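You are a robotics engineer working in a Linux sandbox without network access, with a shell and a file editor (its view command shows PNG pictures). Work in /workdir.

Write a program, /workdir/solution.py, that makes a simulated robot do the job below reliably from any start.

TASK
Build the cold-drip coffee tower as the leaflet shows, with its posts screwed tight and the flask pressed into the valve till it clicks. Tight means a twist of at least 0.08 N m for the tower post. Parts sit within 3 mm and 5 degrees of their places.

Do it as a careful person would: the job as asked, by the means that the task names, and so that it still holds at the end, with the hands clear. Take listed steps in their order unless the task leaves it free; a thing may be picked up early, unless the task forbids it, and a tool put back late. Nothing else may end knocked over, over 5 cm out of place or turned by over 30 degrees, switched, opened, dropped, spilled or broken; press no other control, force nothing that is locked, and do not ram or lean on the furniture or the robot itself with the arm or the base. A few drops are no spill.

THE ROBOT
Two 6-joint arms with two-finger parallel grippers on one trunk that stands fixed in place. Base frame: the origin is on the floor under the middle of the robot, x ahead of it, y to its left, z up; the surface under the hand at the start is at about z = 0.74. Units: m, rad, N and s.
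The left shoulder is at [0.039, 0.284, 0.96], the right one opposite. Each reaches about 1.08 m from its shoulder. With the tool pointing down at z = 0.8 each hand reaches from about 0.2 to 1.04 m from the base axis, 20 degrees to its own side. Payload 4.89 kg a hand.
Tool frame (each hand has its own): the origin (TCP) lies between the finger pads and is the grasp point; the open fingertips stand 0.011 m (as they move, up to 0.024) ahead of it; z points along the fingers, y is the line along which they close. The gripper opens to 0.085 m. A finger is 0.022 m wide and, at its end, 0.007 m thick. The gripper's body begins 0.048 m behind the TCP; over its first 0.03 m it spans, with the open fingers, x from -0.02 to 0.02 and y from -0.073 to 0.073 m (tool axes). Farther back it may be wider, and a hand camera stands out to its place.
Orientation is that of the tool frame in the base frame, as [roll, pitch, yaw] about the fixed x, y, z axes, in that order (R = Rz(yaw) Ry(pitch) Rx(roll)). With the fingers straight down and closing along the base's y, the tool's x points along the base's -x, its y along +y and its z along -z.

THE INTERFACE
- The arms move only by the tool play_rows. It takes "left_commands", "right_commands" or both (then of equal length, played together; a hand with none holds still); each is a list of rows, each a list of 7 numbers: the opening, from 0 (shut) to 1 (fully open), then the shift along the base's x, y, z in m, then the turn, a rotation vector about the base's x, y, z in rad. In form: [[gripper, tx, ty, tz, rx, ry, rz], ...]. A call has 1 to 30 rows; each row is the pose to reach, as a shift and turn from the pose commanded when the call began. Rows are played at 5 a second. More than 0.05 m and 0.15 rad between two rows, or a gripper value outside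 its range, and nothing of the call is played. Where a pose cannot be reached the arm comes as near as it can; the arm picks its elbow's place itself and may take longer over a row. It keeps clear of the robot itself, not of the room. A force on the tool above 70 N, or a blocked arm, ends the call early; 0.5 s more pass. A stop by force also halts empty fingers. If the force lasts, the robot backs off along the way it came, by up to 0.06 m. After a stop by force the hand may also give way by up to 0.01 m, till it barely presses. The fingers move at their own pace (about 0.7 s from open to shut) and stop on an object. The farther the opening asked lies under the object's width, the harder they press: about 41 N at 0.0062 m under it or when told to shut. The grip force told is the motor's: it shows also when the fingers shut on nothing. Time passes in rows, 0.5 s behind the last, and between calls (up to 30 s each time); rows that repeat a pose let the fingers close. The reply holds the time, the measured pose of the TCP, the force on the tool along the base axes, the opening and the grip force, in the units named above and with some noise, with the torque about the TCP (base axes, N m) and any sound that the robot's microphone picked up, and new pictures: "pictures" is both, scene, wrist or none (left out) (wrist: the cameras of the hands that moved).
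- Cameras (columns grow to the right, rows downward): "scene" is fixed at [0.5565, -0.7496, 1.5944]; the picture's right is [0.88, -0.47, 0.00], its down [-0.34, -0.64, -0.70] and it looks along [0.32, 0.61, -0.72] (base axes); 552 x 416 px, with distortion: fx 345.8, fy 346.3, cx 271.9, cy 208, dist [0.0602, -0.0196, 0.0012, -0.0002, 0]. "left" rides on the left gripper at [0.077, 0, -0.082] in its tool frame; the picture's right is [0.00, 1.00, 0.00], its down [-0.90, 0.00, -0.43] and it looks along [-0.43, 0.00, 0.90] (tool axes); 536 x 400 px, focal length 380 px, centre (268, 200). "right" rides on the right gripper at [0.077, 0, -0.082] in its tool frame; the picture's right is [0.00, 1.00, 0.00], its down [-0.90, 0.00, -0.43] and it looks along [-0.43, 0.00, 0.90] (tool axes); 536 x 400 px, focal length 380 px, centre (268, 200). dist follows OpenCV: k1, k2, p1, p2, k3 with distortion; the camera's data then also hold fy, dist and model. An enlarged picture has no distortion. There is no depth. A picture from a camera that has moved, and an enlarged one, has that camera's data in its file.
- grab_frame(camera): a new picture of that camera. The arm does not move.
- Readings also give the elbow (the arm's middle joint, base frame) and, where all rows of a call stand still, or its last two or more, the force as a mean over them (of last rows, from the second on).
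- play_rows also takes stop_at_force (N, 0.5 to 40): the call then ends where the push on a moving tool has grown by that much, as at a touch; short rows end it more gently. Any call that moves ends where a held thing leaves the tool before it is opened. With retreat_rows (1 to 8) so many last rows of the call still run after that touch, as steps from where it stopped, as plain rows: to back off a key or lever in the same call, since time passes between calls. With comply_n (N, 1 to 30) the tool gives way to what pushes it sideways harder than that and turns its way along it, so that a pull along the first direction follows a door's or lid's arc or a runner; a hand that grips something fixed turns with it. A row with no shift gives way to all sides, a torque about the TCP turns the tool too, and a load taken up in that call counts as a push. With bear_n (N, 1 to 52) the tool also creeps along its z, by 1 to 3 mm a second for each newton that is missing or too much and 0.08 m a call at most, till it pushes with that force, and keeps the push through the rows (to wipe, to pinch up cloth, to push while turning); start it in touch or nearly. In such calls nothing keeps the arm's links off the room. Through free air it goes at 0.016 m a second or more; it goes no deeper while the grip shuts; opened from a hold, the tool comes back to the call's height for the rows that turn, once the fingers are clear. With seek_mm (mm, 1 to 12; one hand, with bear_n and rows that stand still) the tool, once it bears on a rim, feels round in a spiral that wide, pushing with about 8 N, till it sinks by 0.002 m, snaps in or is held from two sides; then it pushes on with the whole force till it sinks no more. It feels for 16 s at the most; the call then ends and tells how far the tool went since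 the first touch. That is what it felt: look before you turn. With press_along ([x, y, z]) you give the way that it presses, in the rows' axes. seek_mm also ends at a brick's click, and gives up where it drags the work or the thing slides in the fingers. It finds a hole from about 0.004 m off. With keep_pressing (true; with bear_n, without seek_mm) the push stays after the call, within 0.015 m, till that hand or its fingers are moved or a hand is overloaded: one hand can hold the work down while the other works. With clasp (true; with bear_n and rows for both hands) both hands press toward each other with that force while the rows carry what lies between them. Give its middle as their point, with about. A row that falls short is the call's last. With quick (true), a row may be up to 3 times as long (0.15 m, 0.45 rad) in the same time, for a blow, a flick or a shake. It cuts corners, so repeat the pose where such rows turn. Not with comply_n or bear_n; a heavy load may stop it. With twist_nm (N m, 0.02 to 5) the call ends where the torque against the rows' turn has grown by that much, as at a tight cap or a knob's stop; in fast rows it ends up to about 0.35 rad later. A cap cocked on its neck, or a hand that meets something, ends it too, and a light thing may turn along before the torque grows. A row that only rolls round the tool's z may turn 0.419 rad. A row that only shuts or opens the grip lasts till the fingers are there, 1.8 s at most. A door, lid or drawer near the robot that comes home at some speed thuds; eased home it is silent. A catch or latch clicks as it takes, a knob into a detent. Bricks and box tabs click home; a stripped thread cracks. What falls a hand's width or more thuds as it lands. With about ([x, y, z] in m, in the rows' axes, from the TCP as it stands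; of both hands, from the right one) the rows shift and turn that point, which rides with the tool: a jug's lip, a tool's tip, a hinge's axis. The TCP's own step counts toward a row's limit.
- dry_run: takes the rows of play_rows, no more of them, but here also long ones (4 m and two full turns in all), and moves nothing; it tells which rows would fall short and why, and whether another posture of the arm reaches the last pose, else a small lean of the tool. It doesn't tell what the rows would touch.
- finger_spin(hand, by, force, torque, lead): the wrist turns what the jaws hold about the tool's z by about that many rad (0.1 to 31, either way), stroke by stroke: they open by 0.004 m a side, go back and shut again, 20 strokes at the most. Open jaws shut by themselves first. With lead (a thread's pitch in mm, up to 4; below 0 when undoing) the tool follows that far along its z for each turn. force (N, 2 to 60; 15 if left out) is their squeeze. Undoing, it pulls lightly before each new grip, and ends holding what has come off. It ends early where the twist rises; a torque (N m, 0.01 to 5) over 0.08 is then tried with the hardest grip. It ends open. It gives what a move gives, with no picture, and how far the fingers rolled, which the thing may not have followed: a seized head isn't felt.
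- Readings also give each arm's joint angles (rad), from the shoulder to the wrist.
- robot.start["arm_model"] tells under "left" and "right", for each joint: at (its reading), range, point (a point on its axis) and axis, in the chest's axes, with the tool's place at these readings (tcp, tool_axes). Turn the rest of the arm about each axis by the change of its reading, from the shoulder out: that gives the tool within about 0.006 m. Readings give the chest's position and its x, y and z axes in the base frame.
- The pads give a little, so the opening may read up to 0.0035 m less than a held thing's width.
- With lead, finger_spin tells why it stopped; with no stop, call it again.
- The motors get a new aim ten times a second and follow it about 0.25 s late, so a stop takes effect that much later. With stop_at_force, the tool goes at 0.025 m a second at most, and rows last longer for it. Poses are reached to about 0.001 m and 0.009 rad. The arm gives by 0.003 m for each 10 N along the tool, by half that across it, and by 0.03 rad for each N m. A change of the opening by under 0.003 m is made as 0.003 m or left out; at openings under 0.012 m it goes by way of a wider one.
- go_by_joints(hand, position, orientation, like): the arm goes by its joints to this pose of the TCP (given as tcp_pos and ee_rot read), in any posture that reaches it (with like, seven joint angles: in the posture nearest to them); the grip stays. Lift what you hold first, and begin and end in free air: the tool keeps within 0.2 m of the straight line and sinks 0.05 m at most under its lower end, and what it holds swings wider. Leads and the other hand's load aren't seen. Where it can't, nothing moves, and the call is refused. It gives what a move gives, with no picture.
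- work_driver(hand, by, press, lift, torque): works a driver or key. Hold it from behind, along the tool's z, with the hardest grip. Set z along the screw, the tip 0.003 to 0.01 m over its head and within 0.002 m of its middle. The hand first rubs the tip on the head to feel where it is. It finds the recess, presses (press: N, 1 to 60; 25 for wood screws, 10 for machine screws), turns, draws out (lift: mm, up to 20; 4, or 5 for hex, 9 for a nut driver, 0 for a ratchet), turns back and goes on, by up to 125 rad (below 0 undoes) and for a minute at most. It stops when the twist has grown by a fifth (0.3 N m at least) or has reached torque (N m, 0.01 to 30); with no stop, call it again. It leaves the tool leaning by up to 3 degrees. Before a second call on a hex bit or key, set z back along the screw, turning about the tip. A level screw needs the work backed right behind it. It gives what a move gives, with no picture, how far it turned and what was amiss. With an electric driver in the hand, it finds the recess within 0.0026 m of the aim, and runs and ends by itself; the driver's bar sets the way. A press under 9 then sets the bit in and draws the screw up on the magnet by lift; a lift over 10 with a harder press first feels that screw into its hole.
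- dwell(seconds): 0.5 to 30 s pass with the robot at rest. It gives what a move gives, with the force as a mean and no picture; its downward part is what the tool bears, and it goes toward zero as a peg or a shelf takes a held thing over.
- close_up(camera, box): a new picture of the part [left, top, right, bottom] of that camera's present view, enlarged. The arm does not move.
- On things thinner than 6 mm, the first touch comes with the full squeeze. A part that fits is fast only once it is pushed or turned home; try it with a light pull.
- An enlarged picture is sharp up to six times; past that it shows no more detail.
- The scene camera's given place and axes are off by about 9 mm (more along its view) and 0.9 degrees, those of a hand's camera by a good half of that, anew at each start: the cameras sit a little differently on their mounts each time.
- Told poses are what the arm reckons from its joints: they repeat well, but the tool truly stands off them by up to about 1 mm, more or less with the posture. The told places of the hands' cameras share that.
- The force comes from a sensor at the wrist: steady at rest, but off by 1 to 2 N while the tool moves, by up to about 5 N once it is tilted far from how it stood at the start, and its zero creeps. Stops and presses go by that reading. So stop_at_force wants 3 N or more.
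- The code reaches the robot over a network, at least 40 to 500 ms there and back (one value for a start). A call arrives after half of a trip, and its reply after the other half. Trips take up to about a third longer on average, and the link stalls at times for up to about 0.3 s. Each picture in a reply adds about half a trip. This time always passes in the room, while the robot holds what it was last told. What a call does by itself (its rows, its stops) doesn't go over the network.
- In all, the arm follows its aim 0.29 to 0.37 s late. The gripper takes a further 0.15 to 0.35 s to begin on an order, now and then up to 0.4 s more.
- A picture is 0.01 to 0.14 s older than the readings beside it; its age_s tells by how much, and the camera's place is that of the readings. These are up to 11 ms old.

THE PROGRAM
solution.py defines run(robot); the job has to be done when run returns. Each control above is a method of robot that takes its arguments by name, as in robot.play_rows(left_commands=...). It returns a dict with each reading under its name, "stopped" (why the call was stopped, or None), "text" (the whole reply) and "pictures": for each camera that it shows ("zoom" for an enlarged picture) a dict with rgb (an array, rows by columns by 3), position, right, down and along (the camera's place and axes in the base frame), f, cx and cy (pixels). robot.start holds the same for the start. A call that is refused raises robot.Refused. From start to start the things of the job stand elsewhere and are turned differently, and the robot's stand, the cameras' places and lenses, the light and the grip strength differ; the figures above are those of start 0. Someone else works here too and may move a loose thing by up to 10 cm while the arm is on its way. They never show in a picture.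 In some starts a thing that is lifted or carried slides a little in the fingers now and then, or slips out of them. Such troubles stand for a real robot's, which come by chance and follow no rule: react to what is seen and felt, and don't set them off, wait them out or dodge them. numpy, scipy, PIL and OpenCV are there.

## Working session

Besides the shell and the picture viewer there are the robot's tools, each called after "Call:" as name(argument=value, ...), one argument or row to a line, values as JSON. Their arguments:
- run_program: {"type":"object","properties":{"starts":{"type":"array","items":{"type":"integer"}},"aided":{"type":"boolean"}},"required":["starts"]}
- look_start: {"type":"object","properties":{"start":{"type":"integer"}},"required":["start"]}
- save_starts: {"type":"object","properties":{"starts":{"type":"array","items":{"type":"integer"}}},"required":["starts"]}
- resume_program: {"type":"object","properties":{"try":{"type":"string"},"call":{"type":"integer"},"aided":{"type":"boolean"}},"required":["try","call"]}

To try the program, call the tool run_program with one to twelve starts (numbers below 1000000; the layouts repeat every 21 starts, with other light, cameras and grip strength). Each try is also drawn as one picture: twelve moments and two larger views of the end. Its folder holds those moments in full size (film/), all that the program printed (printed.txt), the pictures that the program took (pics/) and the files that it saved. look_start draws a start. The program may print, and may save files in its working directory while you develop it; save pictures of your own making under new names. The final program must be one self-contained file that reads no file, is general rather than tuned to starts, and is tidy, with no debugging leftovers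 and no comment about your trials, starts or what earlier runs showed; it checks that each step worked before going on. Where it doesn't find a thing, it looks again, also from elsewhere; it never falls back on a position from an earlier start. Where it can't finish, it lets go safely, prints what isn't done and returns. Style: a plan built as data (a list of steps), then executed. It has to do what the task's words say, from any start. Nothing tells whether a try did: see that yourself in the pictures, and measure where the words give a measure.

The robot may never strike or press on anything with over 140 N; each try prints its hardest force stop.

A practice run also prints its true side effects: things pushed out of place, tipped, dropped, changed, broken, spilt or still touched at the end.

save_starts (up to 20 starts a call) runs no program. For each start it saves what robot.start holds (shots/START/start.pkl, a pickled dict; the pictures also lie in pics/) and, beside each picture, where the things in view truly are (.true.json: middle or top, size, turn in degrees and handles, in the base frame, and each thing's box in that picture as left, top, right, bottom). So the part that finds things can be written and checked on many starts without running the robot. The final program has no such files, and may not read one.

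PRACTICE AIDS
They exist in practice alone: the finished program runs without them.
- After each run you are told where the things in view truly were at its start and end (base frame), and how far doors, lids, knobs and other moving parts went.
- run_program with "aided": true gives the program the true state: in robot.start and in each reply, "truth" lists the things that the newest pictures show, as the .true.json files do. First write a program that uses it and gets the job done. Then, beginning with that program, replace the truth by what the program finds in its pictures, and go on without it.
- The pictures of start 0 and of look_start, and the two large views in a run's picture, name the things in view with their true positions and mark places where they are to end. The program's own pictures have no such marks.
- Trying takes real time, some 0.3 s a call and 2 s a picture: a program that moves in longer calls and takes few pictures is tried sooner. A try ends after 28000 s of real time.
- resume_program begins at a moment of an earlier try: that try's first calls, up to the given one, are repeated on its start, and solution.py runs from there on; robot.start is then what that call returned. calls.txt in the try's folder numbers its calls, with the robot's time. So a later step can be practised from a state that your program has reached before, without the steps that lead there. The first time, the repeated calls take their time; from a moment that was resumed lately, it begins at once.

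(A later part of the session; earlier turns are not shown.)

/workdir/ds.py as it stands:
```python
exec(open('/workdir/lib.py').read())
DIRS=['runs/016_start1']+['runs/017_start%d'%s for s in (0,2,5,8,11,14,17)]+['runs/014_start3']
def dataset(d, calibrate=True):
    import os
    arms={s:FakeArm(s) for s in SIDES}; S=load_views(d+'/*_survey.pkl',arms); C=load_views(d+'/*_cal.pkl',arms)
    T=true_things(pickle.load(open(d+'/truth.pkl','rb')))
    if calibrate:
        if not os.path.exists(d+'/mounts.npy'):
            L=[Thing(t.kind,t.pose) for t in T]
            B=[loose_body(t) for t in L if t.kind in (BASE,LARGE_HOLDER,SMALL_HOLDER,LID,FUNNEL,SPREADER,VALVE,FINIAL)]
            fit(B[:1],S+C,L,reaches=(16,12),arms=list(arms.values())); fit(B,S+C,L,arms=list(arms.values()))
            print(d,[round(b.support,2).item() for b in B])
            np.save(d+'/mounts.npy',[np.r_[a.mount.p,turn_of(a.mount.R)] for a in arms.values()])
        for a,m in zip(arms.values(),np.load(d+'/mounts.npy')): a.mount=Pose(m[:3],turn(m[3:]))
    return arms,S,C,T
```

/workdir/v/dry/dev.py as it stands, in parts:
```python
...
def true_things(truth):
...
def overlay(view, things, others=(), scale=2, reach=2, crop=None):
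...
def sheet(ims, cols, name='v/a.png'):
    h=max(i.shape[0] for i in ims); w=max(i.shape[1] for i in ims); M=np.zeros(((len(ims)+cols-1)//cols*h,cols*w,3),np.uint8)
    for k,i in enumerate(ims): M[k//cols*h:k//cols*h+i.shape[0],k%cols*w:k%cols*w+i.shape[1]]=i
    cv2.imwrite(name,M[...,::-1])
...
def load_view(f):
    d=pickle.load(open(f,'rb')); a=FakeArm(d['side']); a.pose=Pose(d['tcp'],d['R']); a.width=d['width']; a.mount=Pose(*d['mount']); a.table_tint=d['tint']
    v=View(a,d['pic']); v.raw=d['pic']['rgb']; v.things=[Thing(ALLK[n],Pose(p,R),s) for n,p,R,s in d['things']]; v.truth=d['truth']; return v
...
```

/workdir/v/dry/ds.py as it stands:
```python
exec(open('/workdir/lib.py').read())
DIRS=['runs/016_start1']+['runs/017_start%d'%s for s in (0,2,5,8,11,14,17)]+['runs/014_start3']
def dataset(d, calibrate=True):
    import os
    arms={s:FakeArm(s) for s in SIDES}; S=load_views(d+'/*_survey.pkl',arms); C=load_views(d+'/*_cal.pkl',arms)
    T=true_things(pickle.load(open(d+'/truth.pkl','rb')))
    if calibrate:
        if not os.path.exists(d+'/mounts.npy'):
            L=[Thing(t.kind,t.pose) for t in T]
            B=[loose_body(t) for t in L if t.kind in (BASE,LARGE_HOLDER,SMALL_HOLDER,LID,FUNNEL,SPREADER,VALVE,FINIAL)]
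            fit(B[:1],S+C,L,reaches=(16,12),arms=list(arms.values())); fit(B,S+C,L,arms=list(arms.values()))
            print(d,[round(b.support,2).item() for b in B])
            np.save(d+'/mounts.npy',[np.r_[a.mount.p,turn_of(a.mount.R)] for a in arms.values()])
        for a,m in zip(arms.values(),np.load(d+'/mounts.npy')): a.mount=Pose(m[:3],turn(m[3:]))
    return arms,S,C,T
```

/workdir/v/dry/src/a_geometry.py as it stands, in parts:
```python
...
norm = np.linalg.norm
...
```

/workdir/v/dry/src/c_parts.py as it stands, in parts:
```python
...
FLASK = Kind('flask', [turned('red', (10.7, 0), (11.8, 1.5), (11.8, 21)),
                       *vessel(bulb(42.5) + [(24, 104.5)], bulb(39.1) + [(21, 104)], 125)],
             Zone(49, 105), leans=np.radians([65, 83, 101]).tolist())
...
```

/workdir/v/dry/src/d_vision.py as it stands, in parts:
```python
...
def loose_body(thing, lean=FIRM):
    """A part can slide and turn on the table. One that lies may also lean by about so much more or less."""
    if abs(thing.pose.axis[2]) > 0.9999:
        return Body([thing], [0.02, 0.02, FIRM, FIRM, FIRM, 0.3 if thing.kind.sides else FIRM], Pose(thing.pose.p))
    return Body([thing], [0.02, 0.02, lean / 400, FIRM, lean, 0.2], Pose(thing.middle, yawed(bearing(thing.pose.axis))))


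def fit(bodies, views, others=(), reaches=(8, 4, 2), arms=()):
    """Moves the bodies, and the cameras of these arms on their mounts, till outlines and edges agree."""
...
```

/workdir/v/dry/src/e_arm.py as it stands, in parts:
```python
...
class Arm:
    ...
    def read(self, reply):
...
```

```bash
cd /workdir; cat src/i_build.py src/j_plan.py
```

```text
# ---------------------------------------------------------------- building

LEAD, THREAD_DEPTH = 1.25, 3.5 * MM
TIGHT, WIDE, EASY = 0.14, 0.07, 4.0
RECESS_FLOOR = TABLE + 0.018


@dataclass(eq=False)
class Step:
    """A part goes onto another, with its lowest point so high above the other's. The last stretch is inside."""
    words: str
    action: object
    part: Kind = None
    onto: Kind = None
    height: float = 0
    inside: float = 0
    corner: int = None


def bearers(bench, step):
    """The built parts that take the step's part."""
    things = [thing for thing in bench.all(step.onto) if thing.state == 'built']
    if step.onto is POST:
        base = bench.all(BASE)[0].pose
        things.sort(key=lambda post: (bearing(base.inverse().place(post.pose.p)) + 1) % (2 * np.pi))
        return things if step.corner is None else things[step.corner:step.corner + 1]
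    return things


def goal(bench, step):
    things = bearers(bench, step)
    middle = np.mean([thing.pose.p for thing in things], 0)
    frame = Pose(middle + step.height * MM * UP, yawed(bearing(things[0].pose.p - middle)))
    if step.part is POST:
        return frame.shifted(HOLE_CIRCLE * MM * level(things[0].pose.yaw + THIRDS[step.corner]))
    return frame


def tower_stop(bench, step, thing):
    return Stop(bench, thing, goal(bench, step), False, step.inside * MM)


def next_part(bench, step):
    """A part for the step. Of several, one that isn't hemmed in by the others comes first."""
    return min((thing for thing in bench.all(step.part) if thing.state != 'built'),
               key=lambda thing: thing.pose.p[1] + thing.pose.p[0] / 2)


def foresee(bench, site, plan):
    """For each step that fits a part: the step, its part and the bench as it will be by then."""
    copies = {thing: Thing(thing.kind, thing.pose, thing.state) for thing in bench.things}
    later = replace(bench, things=list(copies.values()))
    base = later.all(BASE)[0]
    base.pose, base.state = Pose(site, base.pose.R), 'built'
    for step in plan:
        if step.onto:
            part = next_part(later, step)
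            yield step, next(thing for thing in copies if copies[thing] is part), later, part
            part.pose, part.state = goal(later, step), 'built'


def plan_relay(bench, thing, site, later, part, step):
    """A move to a free spot from which the part can go into the tower by the time of its step."""
    start, end = Stop(bench, thing, thing.pose, True), tower_stop(later, step, part)
    best, least = None, np.inf
    for count, pose in enumerate(free_spots(bench, thing, site)):
        onward = plan_move(Stop(later, part, pose, True), end)
        move = onward and plan_move(start, Stop(bench, thing, pose, False))
        if move and move.cost + onward.cost < least:
            best, least = move, move.cost + onward.cost
        if least < EASY + 0.3 * count:
            break
    return best


def probe_offsets(spread):
    """Shifts at which a part is tried: none, then rings of that spacing."""
    rings = [(1, 6)] if spread == 0.001 else [(1, 6), (2, 12)] if spread else []
    return [np.zeros(3)] + [ring * spread * level(2 * np.pi * k / count) for ring, count in rings for k in range(count)]


class Builder(Hands):
    def __init__(self, robot, plan):
        super().__init__(robot)
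        self.plan, self.done = plan, {}

    def tower(self):
        return [thing for thing in self.bench.things if thing.state == 'built']

    def survey(self, step):
        bench, views = self.bench, []
        for arm in self.arms.values():
            arm.shift(Pose(np.r_[arm.pose.p[:2], max(SAFE_HEIGHT, arm.pose.p[2])], arm.pose.R), 0.04)
        bench.things = []
        for arm in self.arms.values():
            for pose in survey_poses(arm.side):
                self.travel(arm, pose)
                views.append(arm.look())
        bench.map_table(views)
        bench.take_stock(views)
        bench.calibrate(views)
        for place in [(x, y, TABLE) for y in (-0.3, 0.0, 0.4) for x in (0.65, 0.9)]:
            if bench.missing():
                views.append(self.look_at(np.array(place), 0.5, (0.0, 0.3)))
                bench.take_stock(views)
        if set(bench.missing()) - {BLOCK}:
            raise Trouble('not in view: ' + ', '.join(kind.name for kind in bench.missing()))
        for arm in reversed(self.arms.values()):
            views += self.circle_base(arm)
        bench.calibrate(views)
        bench.refit(views)
        bench.calibrate(views)
        bench.map_table(views)
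        audit(self)  # DEV

    def circle_base(self, arm):
        """Views of the base from near and far with the wrist rolled, which tell how the camera sits."""
        top, views = self.bench.all(BASE)[0].pose.p + BASE.height * UP, []
        tilts, headings = (grid.ravel() for grid in np.meshgrid(np.arange(0, 0.8, 0.1), np.arange(-0.9, 1, 0.3)))
        leans = yawed(bearing(top - shoulder(arm.side)) + headings) @ pitched(tilts) @ FINGERS_DOWN
        for distance, roll in ((0.3, 2), (0.3, 0), (0.3, -2), (0.13, -2), (0.13, 0), (0.13, 2)):
            tools = backed(Pose(top, leans @ yawed(roll * SIDES[arm.side])), distance)
            cost = awkwardness(self.space(arm), [tools]) + tilts + 0.1 * np.abs(headings)
            if cost.min() < 2:
                self.travel(arm, tools[cost.argmin()])
                views.append(arm.look())
        return views

    def find_lost(self):
        for thing in self.bench.things:
            if thing.state == 'lost':
                self.find_again(thing)

    def relay(self, thing, move):
        self.set_down(self.take(thing, move), move.end)

    def next_relay(self, site):
        """The next part to put aside, being in the base's way or out of reach once the tower stands, and its move."""
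        hemmed_in = None
        for step, thing, later, part in foresee(self.bench, site, self.plan):
            if crowding(self.bench, thing, site[None])[0] > 0 and thing.kind is not POST or not plan_move(
                    Stop(later, part, part.pose, True), tower_stop(later, step, part)):
                move = plan_relay(self.bench, thing, site, later, part, step)
                if move:
                    return thing, move
                if crowding(self.bench, thing, site[None])[0] > 0:
                    hemmed_in = thing
        if hemmed_in:
            raise Trouble('no way to put the %s aside' % hemmed_in.kind.name)
        return None

    def place_base(self, step):
        """Clears a site that both arms reach, and slides the base there."""
        base, site = self.bench.all(BASE)[0], choose_site(self.bench)
        say('site', site, 'from', base.pose.p)  # DEV
        for _ in range(20):
            self.find_lost()
            relay = self.next_relay(site)
            if relay:
                self.relay(*relay)
            elif norm(site - base.pose.p) > 0.008:
                self.slide_base(base, site)
            else:
                base.state = 'built'
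                return base
        raise Trouble('the base did not get to its site')

    def slide_base(self, base, site):
        """Draws the base along by its recess, with the fingers shut."""
        way = (site - base.pose.p) / norm(site - base.pose.p)
        tilts, headings, rolls = (grid.ravel() for grid in np.meshgrid(np.arange(0, 0.7, 0.1), np.arange(-1.2, 1.3, 0.3),
                                                                       np.arange(12) * np.pi / 6))
        options = []
        for arm in self.arms.values():
            turns = yawed(bearing(base.pose.p - shoulder(arm.side)) + headings) @ pitched(tilts) @ FINGERS_DOWN @ yawed(rolls)
            tips = np.linspace(base.pose.p + 0.014 * way, site + 0.026 * way, 5) + (RECESS_FLOOR - TABLE) * UP
            tips = np.vstack([tips, tips[[0, -1]] + STANDOFF * UP])
            cost = 2 * tilts + 0.3 * np.abs(np.sin(rolls)) + awkwardness(
                Space(arm.side, self.bench.drums(base), hand_spheres(0)), [backed(Pose(tip, turns), fingertip(0)) for tip in tips])
            options.append((cost.min(), arm, backed(Pose(tips[0], turns[cost.argmin()]), fingertip(0))))
        least, arm, tool = min(options, key=lambda option: option[0])
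        if least == np.inf:
            raise Trouble('the base is out of reach')
        arm.opening, before = 0.0, base.pose.p
        self.travel(arm, tool.shifted(STANDOFF * UP))
        self.locate(base, self.look(arm))
        if any(thing.state == 'lost' for thing in self.bench.things):
            return
        tool = tool.shifted(base.pose.p - before)
        arm.shift(tool.shifted(0.02 * UP))
        arm.way_out = tool.shifted(STANDOFF * UP)
        if not arm.feel(tool.shifted(-0.008 * UP), 4, 0.002):
            raise Trouble('the fingers did not find the recess')
        say('recess at', (arm.pose.p - tool.p) / MM, arm.side, 'tilt', np.degrees(np.arccos(-tool.R[2, 2])))  # DEV
        whole = site - base.pose.p + 0.012 * way
        count = int(norm(whole) / 0.004) + 1
        for rows in np.array_split(np.arange(count), count // 30 + 1):
            arm.rows([[*(whole * (row + 1) / count), 0, 0, 0] for row in range(len(rows))], bear_n=15, press_along=[0, 0, -1])
        base.pose, arm.way_out = Pose(site, base.pose.R), arm.pose.shifted(STANDOFF * UP)
        self.leave(arm)
        views = [self.look_at(site, 0.33, (0.0, 0.2))]
        if not self.bench.search(base, views, False):
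            base.state = 'lost'
        say('base now', (base.pose.p - site) / MM)  # DEV

    def fit_part(self, step):
        """Takes a part, by way of a free spot if it has to be gripped anew, and seats it in the tower."""
        self.find_lost()
        bench, thing = self.bench, next_part(self.bench, step)
        for _ in range(2):
            move = plan_move(Stop(bench, thing, thing.pose, True), tower_stop(bench, step, thing))
            if move:
                break
            relay = plan_relay(bench, thing, bench.all(BASE)[0].pose.p, bench, thing, step)
            if relay:
                self.relay(thing, relay)
        else:
            raise Trouble('no grip takes the %s to its place' % thing.kind.name)
        arm = self.take(thing, move)
        self.seat(arm, step, self.carry(arm, move.end)[1])
        if thing.kind is FLASK:
            self.press(arm, goal(bench, step))
        self.let_go(arm)
        thing.pose = alike(thing, goal(bench, step))
        self.confirm(thing, self.look(arm))
        return thing

    def sight_tower(self, view, turned=False):
        """Fits the tower's place, and then its heading too, if the picture shows enough of it."""
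        ghosts, base = {thing: Thing(thing.kind, thing.pose) for thing in self.tower()}, self.bench.all(BASE)[0]
        for yaw, reaches in ((FIRM, (12, 6)), (0.1, (8, 4, 2) if turned else (3, 2))):
            body = Body(list(ghosts.values()), [0.01, 0.01, FIRM, FIRM, FIRM, yaw], Pose(ghosts[base].pose.p))
            fit([body], [view], self.bench.present(*ghosts), reaches)
        say('  tower', (ghosts[base].pose.p - base.pose.p)[:2] / MM, np.degrees(wrapped(ghosts[base].pose.yaw - base.pose.yaw)), 'support', body.support, body.marks)  # DEV
        show(view, list(ghosts.values()), self.bench.present(*ghosts))  # DEV
        if body.marks >= 35:
            if not body.found:
                raise Trouble('the tower is not where it was')
            for thing, ghost in ghosts.items():
                thing.pose = ghost.pose

    def aim_at(self, arm, step, view=None):
        """Looks at the load and the tower, and sets the load right above its place."""
        if not view:
            view = self.look(arm)
            self.check_hold(arm, view)
        self.sight_tower(view)
        things = bearers(self.bench, step)
        place = goal(self.bench, step)
        if step.onto is not BASE:
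            ghosts = [Thing(thing.kind, thing.pose) for thing in things]
            body = fit([Body(ghosts, STANDING, Pose(place.p))], [view], self.bench.present(*things), (3, 2))
            say('  bearer', (ghosts[0].pose.p - things[0].pose.p)[:2] / MM, 'merit', body.merit, body.marks)  # DEV
            show(view, ghosts, self.bench.present(*things))  # DEV
            place = place.shifted((ghosts[0].pose.p - things[0].pose.p).clip(-0.0015, 0.0015) * (body.merit > 0.5))
        above = arm.holding_at(Pose(np.r_[place.p[:2], arm.load.pose.p[2]], place.R))
        self.check_way(arm, [above, arm.holding_at(place)])
        arm.shift(above)
        arm.way_out = Pose(np.r_[arm.aim.p[:2], arm.way_out.p[2]], arm.aim.R)
        return place

    def seat(self, arm, step, view):
        """Aims, from near by in the end, and feels the load into its place. After a miss it looks again."""
        hover = step.inside * MM + 0.05
        for spread in (0, 0.001, 0.0015, 0.0025):
            place, view = self.aim_at(arm, step, view), None
            if arm.load.pose.p[2] - place.p[2] > hover + 0.05:
                if arm.feel(arm.holding_at(place.shifted(hover * UP)), 6):
                    raise Trouble('the hand met the tower')
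                place = self.aim_at(arm, step)
            if step.part is POST:
                self.gauge(arm, place)
            slack = min(0.003, step.inside * MM / 2) + 0.008 * (step.part is FLASK)
            if any(self.lower(arm, place.shifted(offset), slack) for offset in probe_offsets(spread)):
                return
            arm.shift(arm.aim.shifted(max(0, place.p[2] + hover - arm.load.pose.p[2]) * UP), 0.008)
        raise Trouble('the %s does not go into its place' % step.part.name)

    def gauge(self, arm, place):
        """Touches the base beside the hole with the post, which tells how far it reaches below the fingers."""
        base = self.bench.all(BASE)[0].pose
        spot = Pose(base.p + 0.85 * (place.p - base.p) * [1, 1, 0] + BASE.height * UP)
        arm.shift(arm.holding_at(Pose(np.r_[spot.p[:2], arm.load.pose.p[2]])))
        if not arm.feel(arm.holding_at(spot.shifted(0.006 * UP))):
            if not arm.feel(arm.holding_at(spot.shifted(-0.03 * UP)), 4, 0.002):
                raise Trouble('the post does not reach the base')
        say('  gauge', (arm.load.pose.p - spot.p) / MM)  # DEV
        arm.hold = arm.hold.shifted((spot.p - arm.load.pose.p)[2] * arm.pose.R[2])
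        arm.nudge(0.003 * UP)

    def lower(self, arm, place, slack):
        """Lowers the load over this place and gives way to sideways pushes. Tells whether it came within the slack."""
        def height():
            return arm.load.pose.p[2] - place.p[2]
        arm.nudge((arm.holding_at(place).p - arm.aim.p) * [1, 1, 0])
        free, blocks = arm.force, 0
        for _ in range(14):
            near = height() < 0.012
            touched = arm.feel(arm.aim.shifted(-(height() + 0.005 if near else min(height() - 0.008, 0.04)) * UP),
                               4, 0.002 if near else 0.004)
            arm.nudge(-0.001 * touched * UP)
            push = arm.force - free
            say('  lower', touched, (arm.load.pose.p - place.p) / MM, 'push', push)  # DEV
            blocked, sideways = touched and push[2] > 2, push * [1, 1, 0]
            if height() < (slack if blocked else -0.003):
                return True
            blocks += blocked
            if blocked and (norm(sideways) < 1.2 or blocks > 3):
                break
            if norm(sideways) > 1.2:
                arm.nudge(0.0015 * blocked * UP + sideways * (0.0007 / norm(sideways) if blocked else 0.00015))
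        arm.nudge(0.003 * UP)
        return False

    def press(self, arm, place):
        """Presses the flask down till it clicks, and keeps the push upright as it grows."""
        free = arm.force * [1, 1, 0]
        for _ in range(26):
            arm.nudge(-0.001 * UP + 0.0001 * (arm.force - free) * [1, 1, 0])
            say('  press', (arm.load.pose.p - place.p) / MM, arm.force, arm.width / MM, arm.reply.get('heard'))  # DEV
            if 'click' in arm.reply.get('heard', '') or arm.force[2] > 55:
                break
        arm.look()  # DEV
        arm.shift(arm.aim.shifted(GIVE * max(arm.force[2], 0) * UP))

    def confirm(self, thing, view):
        """Checks that a part that was let go of has stayed in its place, from the side too if that isn't clear."""
        views = [view]
        for _ in range(3):
            ghost = Thing(thing.kind, thing.pose)
            body = fit([Body([ghost], STANDING, Pose(thing.pose.p))], views[-1:], self.bench.present(thing), (5, 3, 2))
            say('confirm', thing.kind.name, (ghost.pose.p - thing.pose.p) / MM, 'merit', body.merit, body.support, body.marks)  # DEV
            show(views[-1], [ghost], self.bench.present(thing))  # DEV
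            if body.merit > 0.4 and norm(ghost.pose.p - thing.pose.p) < 0.004:
                thing.state = 'built'
                return
            views.append(self.look_at(thing.middle, 0.3, (0.6, 0.9), views))
            self.sight_tower(views[-1])
        thing.state = 'lost'
        raise Trouble('the %s did not stay in its place' % thing.kind.name)

    def screw_post(self, step):
        """Turns the post by its shaft till the twist rises."""
        post, options = self.done[self.plan[self.plan.index(step) - 1]], []
        tools = (post.pose @ grips(POST)[0].tool).spun(np.arange(24) * np.pi / 12)
        for arm in self.arms.values():
            cost = awkwardness(Space(arm.side, self.bench.drums(), hand_spheres(WIDE)), [tools])
            cost += norm(tools.p - arm.pose.p, axis=1) + 0.05 * norm(turn_of(tools.R @ arm.pose.R.T), axis=1)
            options.append((cost.min(), arm, tools[cost.argmin()]))
        least, arm, tool = min(options, key=lambda option: option[0])
        if least == np.inf:
            raise Trouble('the post is out of reach')
        arm.set_opening(WIDE)
        self.travel(arm, tool)
        stop, rolled = None, 0
        while not stop and rolled < 30:
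            stop = arm.call('finger_spin', hand=arm.side, by=31 - rolled, force=25, torque=TIGHT, lead=LEAD)
            rolled += max(abs(arm.reply['fingers rolled']), 1)
        say('screwed', arm.side, stop, rolled, (arm.pose.p - tool.p) / MM)  # DEV
        arm.set_opening(WIDE)
        if not stop or 'torque' not in stop:
            raise Trouble('the post did not come tight')
        post.pose = post.pose.shifted(-THREAD_DEPTH * UP)
        self.sight_tower(self.look_at(self.bench.all(BASE)[0].middle, 0.48, (0.0, 0.2, 0.4)), turned=True)
        return post

    def stand_back(self, step):
        self.park(*self.arms.values())

    def recover(self):
        """Gets the hands clear, and puts a part that is still held back where it was taken from."""
        for arm in self.arms.values():
            if arm.load and arm.width < arm.opening + 0.002:
                arm.load.state, arm.load = 'lost', None
            self.leave(arm)
            if arm.load:
                self.put_back(arm)
        self.done = {step: thing for step, thing in self.done.items() if not thing or thing.state == 'built'}
# ---------------------------------------------------------------- the leaflet's steps

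FIT, SCREW = Builder.fit_part, Builder.screw_post
PLAN = [
    Step('find the parts', Builder.survey),
    Step('set the base in its place', Builder.place_base),
    Step('stand the first post in its hole', FIT, POST, BASE, height=20, inside=4, corner=0),
    Step('screw the first post tight', SCREW),
    Step('stand the second post in its hole', FIT, POST, BASE, height=20, inside=4, corner=1),
    Step('screw the second post tight', SCREW),
    Step('stand the third post in its hole', FIT, POST, BASE, height=20, inside=4, corner=2),
    Step('screw the third post tight', SCREW),
    Step('put the carafe in the recess', FIT, CARAFE, BASE, height=18, inside=6),
    Step('put the funnel on the carafe', FIT, FUNNEL, CARAFE, height=92.5, inside=7),
    Step('slide the large holder down the posts', FIT, LARGE_HOLDER, POST, height=134.5, inside=162.5),
    Step('put the cup in the large holder', FIT, CUP, LARGE_HOLDER, height=-3, inside=18),
    Step('lay the spreader in the cup', FIT, SPREADER, CUP, height=73.5, inside=24),
    Step('put the small holder on the posts', FIT, SMALL_HOLDER, POST, height=270, inside=27),
    Step('cap the first post', FIT, FINIAL, POST, height=285, inside=12, corner=0),
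    Step('cap the second post', FIT, FINIAL, POST, height=285, inside=12, corner=1),
    Step('cap the third post', FIT, FINIAL, POST, height=285, inside=12, corner=2),
    Step('put the valve in the small holder', FIT, VALVE, SMALL_HOLDER, height=-9, inside=24),
    Step('press the flask into the valve till it clicks', FIT, FLASK, VALVE, height=31, inside=20),
    Step('put the lid on the flask', FIT, LID, FLASK, height=117, inside=8),
    Step('move the hands clear', Builder.stand_back),
]
ATTEMPTS = 4


def run(robot):
    builder, attempts = Builder(robot, PLAN), dict.fromkeys(PLAN, 0)
    restore(builder)  # DEV
    while len(builder.done) < len(PLAN):
        step = next(step for step in PLAN if step not in builder.done)
        if attempts[step] == ATTEMPTS:
            break
        attempts[step] += 1
        checkpoint(builder, step)  # DEV
        try:
            builder.done[step] = step.action(builder, step)
        except Trouble as trouble:
            print('%s: %s' % (step.words, trouble))
            say('TROUBLE', trouble)  # DEV
            try:
                builder.recover()
            except Trouble as trouble:
                print('while getting clear:', trouble)
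    for step in PLAN:
        if step not in builder.done:
            print('not done:', step.words)
            break  # DEV
```

```bash
cd /workdir; cat dev.py mk.sh ed.py lib.py; cat dry.py; ls runs; df -h . | tail -1
```

```text
# ---- development helpers (not part of the final program)
import pickle, time
class View0:
    def __init__(s, arm, pic): s.pic=pic
def keep(name, arm, pic=None, **more):
    pic = pic or arm.reply['pictures'][arm.side]
    pickle.dump(dict(pic=pic, side=arm.side, tcp=arm.pose.p, R=arm.pose.R, width=arm.width, truth=arm.reply.get('truth'), **more), open(name+'.pkl','wb'))
    cv2.imwrite(name+'.png', pic['rgb'][..., ::-1])
KINDS = {'weighted tower base':BASE,'tower post':POST,'glass carafe':CARAFE,'china funnel':FUNNEL,'large cup holder':LARGE_HOLDER,'small cup holder':SMALL_HOLDER,'grounds cup':CUP,'drip spreader':SPREADER,'brass finial':FINIAL,'drip valve':VALVE,'water flask':FLASK,'flask lid':LID}
def true_things(truth):
    out=[]
    for t in truth:
        k=KINDS.get(t['name'])
        if not k: continue
        c=np.array(t['centre'],float); yaw=np.radians(t['yaw']); R=yawed(yaw+np.pi/2)
        if t['tilt']>2 and k is FLASK and t.get('handles'):
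            a=np.array(t['handles'][0])-c; R=swing(UP,a/norm(a))
        p=c-R@UP*k.height/2
        if k in (LARGE_HOLDER,SMALL_HOLDER): p=p-R@[0.0185,0,0]
        if t['tilt']==0 and abs(p[2]-TABLE)<0.001: p[2]=TABLE
        out.append(Thing(k,Pose(p,R)))
    return out
class FakeArm:
    def __init__(s, side): s.side=side; s.mount=CAMERA; s.table_tint=None
def load_views(pattern, arms=None):
    import glob
    arms = arms or {s:FakeArm(s) for s in SIDES}; out=[]
    for f in sorted(glob.glob(pattern)):
        d=pickle.load(open(f,'rb')); a=arms[d['side']]; a.pose=Pose(d['tcp'],d['R']); a.width=d['width']
        v=View(a,d['pic']); v.raw=d['pic']['rgb']; v.name=f.split('/')[-1][:-4]; v.data=d; out.append(v)
    return out
def overlay(view, things, others=(), scale=2, reach=2, crop=None):
    im=cv2.resize(view.raw,None,fx=scale,fy=scale,interpolation=cv2.INTER_CUBIC); allp=[]
    for t in things:
        for P,N,c in view.outline(t,view.hulls({*things,*others})):
            if not len(P): continue
            uv=view.project(t.pose.place(P)); q,g,h=view.edges(uv,N,c,reach); allp.append(uv)
            for a,b,k,m in zip(uv,q,g,h):
                ok=k*m>0.35 and norm(a-b)<1.5
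                cv2.circle(im,tuple((((a+.5)*scale-.5)*8).round().astype(int)),8,(0,255,0) if ok else (0,200,255) if k>0.5 and norm(a-b)<1 else (255,0,255),-1,shift=3)
    if crop and allp:
        c=(np.vstack(allp).min(0)+np.vstack(allp).max(0))/2*scale
        im=cv2.getRectSubPix(im,(crop,crop),tuple(map(float,c.round())))
    return im[::-1,::-1]
def sheet(ims, cols, name='v/a.png'):
    h=max(i.shape[0] for i in ims); w=max(i.shape[1] for i in ims); M=np.zeros(((len(ims)+cols-1)//cols*h,cols*w,3),np.uint8)
    for k,i in enumerate(ims): M[k//cols*h:k//cols*h+i.shape[0],k%cols*w:k%cols*w+i.shape[1]]=i
    cv2.imwrite(name,M[...,::-1])
LOG=[]
STATE=dict(n=0,calls=0,quiet=False,shown=0)
def say(*a):
    if STATE['quiet']: return
    def f(x):
        if isinstance(x,np.ndarray): return '['+' '.join(('%.3f' if 0.4<abs(x.ravel()[-1])<1.3 and x.size==3 and 0.4<x[0]<1.2 and 0.73<x[2]<1.3 and abs(x[1])<0.8 else '%.1f')%v for v in x.ravel())+']'
        if isinstance(x,(float,np.floating)): return '%.2f'%x
        return str(x)
    with open('log.txt','a') as o: print('%d/%d'%(STATE['calls'],STATE['n']),*map(f,a),file=o)
def note(*a):
    with open('trace.txt','a') as o: print('     ',*[x.round(1) if isinstance(x,np.ndarray) else x for x in a],file=o)
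def trace(arm,control,k):
    r=arm.reply; rows=k.get(arm.side+'_commands',[[0]*7]); extra={a:b for a,b in r.items() if not a.startswith(('left','right','chest')) and a not in ('text','pictures','time_s','truth') and b is not None}
    with open('trace.txt','a') as o: print(STATE['calls'],'t%.0f'%r['time_s'],arm.side[0],control[:6],len(rows),(np.array(rows[-1][1:4])/MM).round(1),'p',(arm.pose.p/MM).round(1),'F',arm.force,'T',r[arm.side+'_ft_torque'],'w%.1f'%(arm.width/MM),str(extra)[:150] if extra else '',file=o)
def errors(arm):
    out=[]; T=true_things(arm.reply.get('truth') or [])
    for t in STATE['builder'].bench.things:
        c=[u for u in T if u.kind is t.kind]
        if c and t.state in ('held','built'):
            u=min(c,key=lambda u:norm(u.middle-t.middle)); e=(u.middle-t.middle)/MM
            if t.state=='held' or norm(e)>1.8: out.append('%s%s %s t%.0f'%('*'*(t.state=='held'),t.kind.name[:5],e.round(1),[x['tilt'] for x in arm.reply['truth'] if KINDS.get(x['name']) is t.kind and norm(np.array(x['centre'])-u.middle)<0.03][0]))
    if out: say('    true-est',*out)
def remember(arm):
    STATE['n']+=1; pic=arm.reply['pictures'][arm.side]
    pickle.dump(dict(pic=pic,side=arm.side,tcp=arm.pose.p,R=arm.pose.R,width=arm.width,mount=(arm.mount.p,arm.mount.R),tint=arm.table_tint,
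        truth=arm.reply.get('truth'),things=[(t.kind.name,t.pose.p,t.pose.R,t.state) for t in STATE['builder'].bench.things]),open('view%03d.pkl'%STATE['n'],'wb'))
    STATE['raw']=pic['rgb']; errors(arm)
def show(view,things,others):
    view.raw=STATE['raw']; im=overlay(view,things,others,scale=1); STATE['shown']+=1
    im=np.ascontiguousarray(im); cv2.putText(im,'%d %s'%(STATE['n'],things[0].kind.name),(4,392),0,0.6,(255,255,0),2)
    cv2.imwrite('fit%03d_%03d.jpg'%(STATE['n'],STATE['shown']),im[...,::-1],[cv2.IMWRITE_JPEG_QUALITY,92])
def audit(b):
    say('mounts',*[(CAMERA.inverse()@a.mount).p/MM for a in b.arms.values()],[(t.kind.name,t.middle.round(3)[:2].tolist()) for t in b.bench.things if t.kind in (FLASK,BLOCK)])
ALLK={k.name:k for k in (BASE,POST,CARAFE,FUNNEL,LARGE_HOLDER,SMALL_HOLDER,CUP,SPREADER,FINIAL,VALVE,FLASK,LID,RACK,BLOCK)}
def checkpoint(b,step):
    k=b.plan.index(step); say('== step',k,step.words,'t',max(a.reply['time_s'] for a in b.arms.values()),'cpu',round(time.process_time()),'MB',__import__('resource').getrusage(0).ru_maxrss//1024)
    T=b.bench.things
    pickle.dump(dict(things=[(t.kind.name,t.pose.p,t.pose.R,t.state) for t in T],edge=b.bench.edge,leaflet=b.bench.leaflet,calls=STATE['calls'],n=STATE['n'],
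        arms={s:(a.mount.p,a.mount.R,a.table_tint,a.opening) for s,a in b.arms.items()},done={b.plan.index(s):(T.index(t) if t in T else None) for s,t in b.done.items()}),open('state%02d_%d.pkl'%(k,STATE['calls']),'wb'))
def load_state(b,f):
    d=pickle.load(open(f,'rb')) if isinstance(f,str) else f; T=[Thing(ALLK[n],Pose(p,R),s) for n,p,R,s in d['things']]
    b.bench.things,b.bench.edge,b.bench.leaflet=T,d['edge'],d['leaflet']
    for s,(p,R,tint,o) in d['arms'].items(): a=b.arms[s]; a.mount,a.table_tint,a.opening=Pose(p,R),tint,o
    b.done={b.plan[k]:(None if i is None else T[i]) for k,i in d['done'].items()}; STATE['calls'],STATE['n']=d['calls'],d['n']
RESUME=None
def restore(b):
    STATE['builder']=b
    class Counting:
        def __init__(s,r): s.r=r; s.Refused=r.Refused
        def __getattr__(s,name):
            def f(**k):
                STATE['calls']+=1; return getattr(s.r,name)(**k)
            return f
    for a in b.arms.values(): a.robot=Counting(a.robot)
    if RESUME:
        import base64; load_state(b,pickle.loads(base64.b64decode(RESUME)))
def load_view(f):
    d=pickle.load(open(f,'rb')); a=FakeArm(d['side']); a.pose=Pose(d['tcp'],d['R']); a.width=d['width']; a.mount=Pose(*d['mount']); a.table_tint=d['tint']
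    v=View(a,d['pic']); v.raw=d['pic']['rgb']; v.things=[Thing(ALLK[n],Pose(p,R),s) for n,p,R,s in d['things']]; v.truth=d['truth']; return v
def wire(v,pose,profiles,box,scale=4):
    x0,y0,x1,y1=box; im=cv2.resize(v.raw[y0:y1,x0:x1],None,fx=scale,fy=scale,interpolation=cv2.INTER_CUBIC).astype(float)
    im=np.clip((im-im.mean())*1.8+130,0,255).astype(np.uint8)
    for prof,col in profiles:
        uv=v.project(pose.place(np.vstack([ring(*p) for p in prof]))); h=cv2.convexHull(uv.astype(np.float32))[:,0]
        for a,b in zip(h,np.roll(h,-1,0)):
            for s in np.arange(0,1,5/max(norm(b-a),5)):
                q=a+(b-a)*s; cv2.circle(im,tuple((((q-[x0,y0]+.5)*scale-.5)*8).round().astype(int)),8,col,-1,shift=3)
    return im[::-1,::-1]
#!/bin/bash
# ./mk.sh [state.pkl] : dev build (with optional resume state).  ./mk.sh final : tidy build
cd /workdir
if [ "$1" = final ]; then ./build.sh src/*.py; sed -i '/# DEV$/d' solution.py; python3 -m py_compile solution.py; exit; fi
: > v/resume.py
[ -n "$1" ] && python3 -c "import base64,sys;print('RESUME=%r'%base64.b64encode(open('$1','rb').read()).decode())" > v/resume.py
[ -f tweak.py ] && cat tweak.py >> v/resume.py
./build.sh src/*.py dev.py v/resume.py
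def sub(f,a,b,n=1):
    s=open(f).read(); assert s.count(a)>=1,(f,a); open(f,'w').write(s.replace(a,b) if n==0 else s.replace(a,b,n))
def between(f,a,b,new):
    s=open(f).read(); i=s.index(a); j=s.index(b,i) if b else len(s); open(f,'w').write(s[:i]+new+s[j:])
import glob
A,B,C,D,E,F,G,H,I,J=sorted(glob.glob('/workdir/src/*.py'))[:10]
import glob
for f in sorted(glob.glob('/workdir/src/*.py')): exec(compile(open(f).read(),f,'exec'))
exec(open('/workdir/dev.py').read())
np.set_printoptions(suppress=True,linewidth=160,precision=3)
"""Offline walk through the whole plan with a kinematic stand-in for the robot and blank pictures."""
exec(open('plan_test.py').read().split('def desc')[0])
import os,traceback
class Fake:
    class Refused(Exception): pass
    def __init__(s,start):
        s.pose={k:Pose(np.array(start[k+'_tcp_pos']),Rotation.from_euler('xyz',start[k+'_ee_rot']).as_matrix()) for k in SIDES}; s.w={k:.085 for k in SIDES}; s.t=0; s.start=s.reply(); s.least=1
    def reply(s,**more):
        r=dict(stopped=None,text='',time_s=s.t,pictures={k:dict(rgb=np.full((400,536,3),130,np.uint8),f=380,cx=268,cy=200) for k in SIDES})
        for k in SIDES: r.update({k+'_tcp_pos':s.pose[k].p,k+'_ee_rot':Rotation.from_matrix(s.pose[k].R).as_euler('xyz'),k+'_ft_force':np.zeros(3),k+'_ft_torque':np.zeros(3),k+'_gripper_width':s.w[k]})
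        r.update(more); return r
    def play_rows(s,**k):
        side='left' if 'left_commands' in k else 'right'; rows=np.array(k[side+'_commands']); assert 1<=len(rows)<=30
        P=Pose(s.pose[side].p+rows[:,1:4],turn(rows[:,4:])@s.pose[side].R); allp=np.vstack([s.pose[side].p,P.p]); allR=np.concatenate([s.pose[side].R[None],P.R])
        assert norm(np.diff(allp,axis=0),axis=1).max()<0.05 and norm(turn_of(allR[1:]@np.swapaxes(allR[:-1],1,2)),axis=1).max()<0.15
        s.least=min(s.least,joint_slack(posture(side,P)[0]).min())
        s.pose[side]=P[-1]; o=rows[-1,0]*.085; s.t+=len(rows)*.2+1
        if abs(o-s.o.get(side,-1))>1e-9: s.w[side]=o+SQUEEZE if s.closing else o
        s.o[side]=o; return s.reply(heard='click')
    o={}; closing=False
    def finger_spin(s,**k): return s.reply(stopped='torque asked',**{'fingers rolled':18.4})
Body.merit=property(lambda s:0.8); Body.found=property(lambda s:True); View.lacks=lambda s,t:False
def fit(bodies,*a,**k): bodies[0].marks=50; return bodies[0]
def show(*a): pass
def remember(a): pass
def trace(*a): pass
def note(*a): pass
def checkpoint(*a): pass
Bench.search=lambda s,t,v,f:True
so=Arm.set_opening
def set_opening(a,o): R.closing=sys._getframe(1).f_code.co_name=='take' and o<a.opening; so(a,o); R.closing=False
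Arm.set_opening=set_opening
fe=Arm.feel
def feel(a,goal,force=5,stride=.005): fe(a,goal.shifted(UP*{.002:.008,.0015:.008}.get(stride,0)),force,stride); return stride in(.002,.0015)
Arm.feel=feel
def lower(s,arm,place,slack): arm.shift(arm.holding_at(place)); return True
Builder.lower=lower; Builder.gauge=lambda *a:None
tk=Hands.take
def take(s,t,m): OUT.append('%s %s%d%s'%(t.kind.name[:3],m.side[0],np.degrees(np.arccos(-m.grip.tool.R[2,2])).round(),'u' if m.grip.tool.R[2,0]<=0 else 'o')); return tk(s,t,m)
Hands.take=take
def survey(s,step):
    for arm in s.arms.values(): arm.shift(Pose(np.r_[arm.pose.p[:2],max(SAFE_HEIGHT,arm.pose.p[2])],arm.pose.R),0.04); arm.table_tint=np.zeros(2)
    s.bench=bench_of(S); [t.settle() for t in s.bench.things]; s.park(*s.arms.values())
PLAN[0].action=survey
def restore(b): pass
for S in map(int,sys.argv[1:]):
    R=Fake(pickle.load(open('shots/%d/start.pkl'%S,'rb'))); R.o={}; OUT=[]; t0=time.process_time(); print('==',S,flush=True)
    try: run(R)
    except Exception: traceback.print_exc()
    print('  ',', '.join(OUT),'| sim %.0f cpu %.0f slack %.2f'%(R.t,time.process_time()-t0,R.least),flush=True)
002_start1
003_start0
004_start0
005_start0
006_start0
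007_start0
008_start0
009_start0
010_start0
011_start0
012_start0
012_start21
013_start0
013_start1
013_start10
013_start11
013_start2
013_start3
013_start4
013_start5
013_start6
013_start7
013_start8
013_start9
014_start3
015_start3
016_start1
017_start0
017_start11
017_start14
017_start17
017_start2
017_start5
017_start8
018_start0
019_start0
020_start0
020_start1
020_start2
021_start1
022_start0
022_start1
022_start2
022_start3
023_start0
023_start1
023_start2
023_start3
023_start4
023_start5
023_start6
023_start7
/dev/vda        252G  3.2G   78G   4% /
```

```bash
cd /workdir; grep -v true-est runs/023_start4/log.txt | grep -n -i -E "flask|TROUBLE|found|gone" | cut -c1-170 | head -40; echo; grep -v true-est runs/023_start6/log.txt | cut -c1-170 | tail -40; cat plan_test.py
```

```text
2:50/20 mounts [-4.5 0.7 3.2] [8.6 2.2 2.5] [('flask', [0.632, -0.312]), ('block', [0.74, -0.37])]
223:458/85 == step 18 press the flask into the valve till it clicks t 1380.00 cpu 135 MB 287
224:458/85 take flask right tilt 25.00 over
225:461/86 locate flask [-8.6 12.8 -0.0] tilt 65.00 merit 0.31
226:461/86 TROUBLE the flask is not where it was
227:461/86 == step 18 press the flask into the valve till it clicks t 1392.20 cpu 136 MB 287
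228:469/90 found again flask [0.633 -0.312 0.782] tilt 65.00
229:469/90 take flask right tilt 25.00 over
230:472/91 locate flask [1.5 7.0 -0.0] tilt 65.00 merit 0.44
231:472/91 TROUBLE the flask is not where it was
232:472/91 == step 18 press the flask into the valve till it clicks t 1422.10 cpu 141 MB 287
233:480/95 found again flask [0.633 -0.312 0.782] tilt 65.00
234:480/95 take flask right tilt 25.00 over
235:483/96 locate flask [0.4 8.1 -0.0] tilt 65.00 merit 0.39
236:483/96 TROUBLE the flask is not where it was
237:483/96 == step 18 press the flask into the valve till it clicks t 1451.60 cpu 145 MB 287
238:491/100 found again flask [0.633 -0.312 0.782] tilt 65.00
239:491/100 take flask right tilt 25.00 over
240:494/101 locate flask [3.1 7.3 -0.0] tilt 65.00 merit 0.43
241:494/101 TROUBLE the flask is not where it was

0/0 == step 0 find the parts t 0.00 cpu 1 MB 101
52/21 mounts [-5.2 -0.6 -10.7] [-6.5 4.4 11.2] [('block', [0.74, -0.27]), ('flask', [0.809, -0.38])]
52/21 == step 1 set the base in its place t 151.40 cpu 41 MB 300
52/21 site [0.680 0.000 0.740] from [0.760 0.100 0.740]
52/21 take finial left tilt 0.00 under
55/22 locate finial [-0.1 0.2 0.0] tilt 0.00 merit 0.97
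58/22   width 17.70 force [0.0 0.2 0.7]
59/23   stands 0.93 [-0.4 0.0 0.0] 0.93 0.36 0.45 0.31 0.19
62/24   hold was 0.80 scan 0:0.74 1:0.56 6:0.21 13:0.20 16:0.36 19:0.29 20:0.24 25:0.27
65/24 set down finial [0.640 0.235 0.740] True [-0.3 0.1 0.1]
67/24 TROUBLE no way to put the lid aside
67/24 == step 1 set the base in its place t 217.10 cpu 151 MB 300
67/24 site [0.680 0.000 0.740] from [0.760 0.100 0.740]
67/24 TROUBLE no way to put the lid aside
67/24 == step 1 set the base in its place t 217.10 cpu 237 MB 300
67/24 site [0.680 0.000 0.740] from [0.760 0.100 0.740]
67/24 TROUBLE no way to put the lid aside
67/24 == step 1 set the base in its place t 217.10 cpu 319 MB 300
67/24 site [0.680 0.000 0.740] from [0.760 0.100 0.740]
67/24 TROUBLE no way to put the lid aside
exec(open('ds.py').read())
import sys,os
STATE['quiet']=True
def bench_of(s):
    st=pickle.load(open('shots/%d/start.pkl'%s,'rb')); import json
    truth={}
    for f in glob.glob('shots/%d/pics/*scene.true.json'%s):
        j=json.load(open(f)); truth=j['things'] if isinstance(j,dict) else j
    T=true_things(truth); posts=sorted([t for t in T if t.kind is POST],key=lambda t:t.pose.p[1])
    T.append(Thing(RACK,Pose(posts[1].pose.p*[1,1,0]+TABLE*UP,yawed(bearing(posts[0].pose.p-posts[2].pose.p))),'fixed'))
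    f=[t for t in T if t.kind is FLASK][0]; b=Bench(T,np.array([[0.555,-0.6],[1.25,-0.6],[1.25,0.8],[0.555,0.8]]))
    d=[d for d in DIRS if d.endswith('start%d'%s)]
    if d:
        k=pickle.load(open(d[0]+'/bench.pk','rb')); b.edge,b.leaflet=k['edge'],k['leaflet']; T+=[Thing(BLOCK,Pose(p,R),'fixed') for n,p,R in k['fixed'] if n=='block']
    elif f.pose.tilt<0.1: T.append(Thing(BLOCK,Pose(f.pose.p*[1,1,0]+TABLE*UP),'fixed'))
    return b
def desc(m): return '%s%d%s:%.1f'%(m.side[0],np.degrees(np.arccos(-m.grip.tool.R[2,2])).round(),'u' if m.grip.tool.R[2,0]<=0 else 'o',m.cost) if m else 'NONE'
for s in map(int,sys.argv[1:]):
    b=bench_of(s); B=Builder.__new__(Builder); B.bench,B.plan=b,PLAN; t0=time.time(); base=b.all(BASE)[0]
    site=choose_site(b); print(s,len(b.things),base.pose.p[:2],'->',site[:2],end=' ')
    try:
        for _ in range(12):
            r=B.next_relay(site)
            if not r: break
            t,m=r; t.pose=m.end.best(m.side,m.grip)[1]; print(t.kind.name,desc(m),end='; ')
    except Trouble as e: print('TROUBLE',e)
    print('\n    ',' '.join(step.part.name[:3]+' '+desc(plan_move(Stop(later,part,part.pose,True),tower_stop(later,step,part))) for step,thing,later,part in foresee(b,site,PLAN)),'%.0fs'%(time.time()-t0),flush=True)
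```

```bash
cd /workdir; rm -f v/a.png; cat > t.py <<'EOF'
exec(open('lib.py').read())
ims=[]
for n in (86,91,96,101):
    v=load_view('runs/023_start4/view%03d.pkl'%n)
    f=[t for t in v.things if t.kind is FLASK][0]
    tr=[t for t in true_things(v.truth) if t.kind is FLASK]
    print(n,f.middle,np.degrees(f.pose.tilt),[ (t.middle,np.degrees(t.pose.tilt)) for t in tr])
    b=loose_body(f); fit([b],[v],v.things,(16,8,4,2)); print(b.merit,b.support,b.snugness,b.marks,f.middle)
    ims.append(overlay(v,[f],v.things,scale=1))
sheet(ims,2)
EOF
python3 t.py
```

```text
86 [ 0.632 -0.312  0.782] 65.0000000045339 [(array([ 0.632, -0.312,  0.781]), np.float64(65.78318666783294))]
0.3144694023423156 0.1746987951807229 0.4542400095039082 166 [ 0.623 -0.3    0.782]
91 [ 0.633 -0.312  0.782] 65.00000001119774 [(array([ 0.632, -0.312,  0.781]), np.float64(65.78318666783294))]
0.44118631654383 0.3352601156069364 0.5471125174807235 173 [ 0.632 -0.307  0.782]
96 [ 0.633 -0.312  0.782] 65.00000001075534 [(array([ 0.632, -0.312,  0.781]), np.float64(65.78318666783294))]
0.3946987475976397 0.2631578947368421 0.5262396004584373 171 [ 0.631 -0.306  0.782]
101 [ 0.633 -0.312  0.782] 65.00000001098613 [(array([ 0.632, -0.312,  0.781]), np.float64(65.78318666783294))]
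0.4302445710850637 0.32947976878612717 0.5310093733840002 173 [ 0.633 -0.307  0.782]
```

View /workdir/v/a.png

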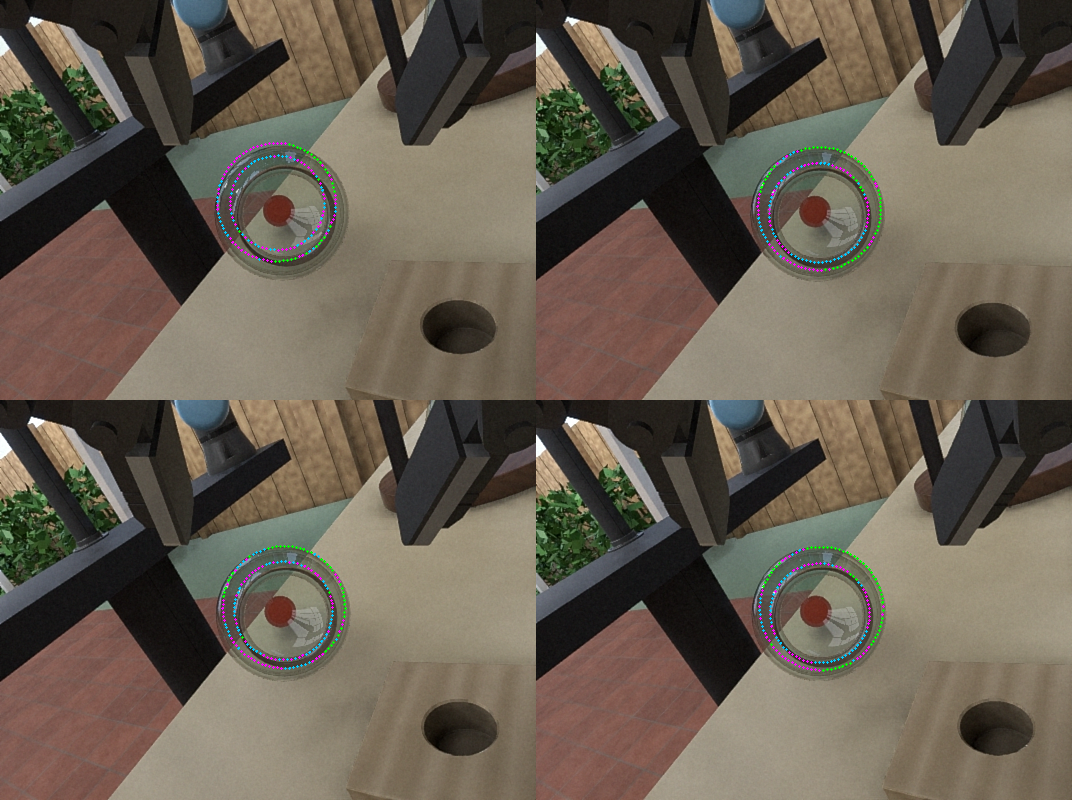

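```bash
cd /workdir; ls runs/023_start1 | grep -v -E "^(view|fit|state)"; grep -n -i -E "funnel|TROUBLE|gone|found" runs/023_start1/log.txt | cut -c1-200 | head -30; cat > t.py <<'EOF'
exec(open('lib.py').read())
import re
last=None
for f in sorted(glob.glob('runs/023_start1/view*.pkl')):
    d=pickle.load(open(f,'rb'))
    for t in d['truth'] or []:
        if t['name']=='china funnel':
            c=np.array(t['centre'])
            if last is None or norm(c-last)>0.004: print(f[-7:-4],c,t['tilt'],t['yaw'])
            last=c
EOF
python3 t.py
```

```text
calls.txt
film
film.png
log.txt
pics
printed.txt
solution.py
trace.txt
5:50/20 take funnel right tilt 0.00 under
6:54/21 locate funnel [0.5 -0.1 -0.0] tilt 0.00 merit 0.98
12:64/23 set down funnel [0.670 -0.215 0.740] True [0.6 0.6 -0.1]
89:207/48 == step 9 put the funnel on the carafe t 806.70 cpu 109 MB 287
90:207/48 take funnel right tilt 0.00 under
91:209/49 locate funnel [0.4 0.9 -0.0] tilt 0.00 merit 1.00
106:231/53 confirm funnel [-0.2 0.3 -0.0] merit 0.23 0.00 53
108:233/54 confirm funnel [1.2 0.4 0.0] merit 0.22 0.00 47
111:235/55 confirm funnel [0.2 0.3 0.0] merit 0.18 0.08 24
113:237/56 TROUBLE the funnel did not stay in its place
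114:237/56 == step 9 put the funnel on the carafe t 877.70 cpu 113 MB 287
129:275/70 TROUBLE the funnel is nowhere in view
130:275/70 == step 9 put the funnel on the carafe t 1005.00 cpu 143 MB 287
149:321/88 found again funnel [0.839 0.351 0.751] tilt 0.00
150:321/88 take funnel left tilt 0.00 under
152:323/89 locate funnel [-0.3 -0.1 -0.0] tilt 0.00 merit 0.89
167:345/93 confirm funnel [-1.0 0.6 -0.0] merit 0.93 0.96 52
225:424/108 TROUBLE the spreader did not stay in its place
227:458/122 TROUBLE the spreader is nowhere in view
229:496/136 TROUBLE the spreader is nowhere in view
231:508/140 gone: spreader
232:531/150 found again spreader [1.058 -0.078 0.762] tilt 0.00
233:531/150 TROUBLE no grip takes the spreader to its place
001 [ 0.694 -0.144  0.751] 0 137.0
023 [ 0.669 -0.214  0.831] 0 155.0
024 [ 0.67  -0.214  0.751] 0 155.0
051 [ 0.711 -0.019  1.076] 0 77.0
052 [ 0.713 -0.018  0.918] 0 77.0
053 [0.839 0.35  0.751] 0 56.0
091 [ 0.712 -0.02   1.076] 0 -56.0
092 [ 0.711 -0.019  0.918] 0 -56.0
093 [ 0.711 -0.019  0.861] 0 -56.0
```

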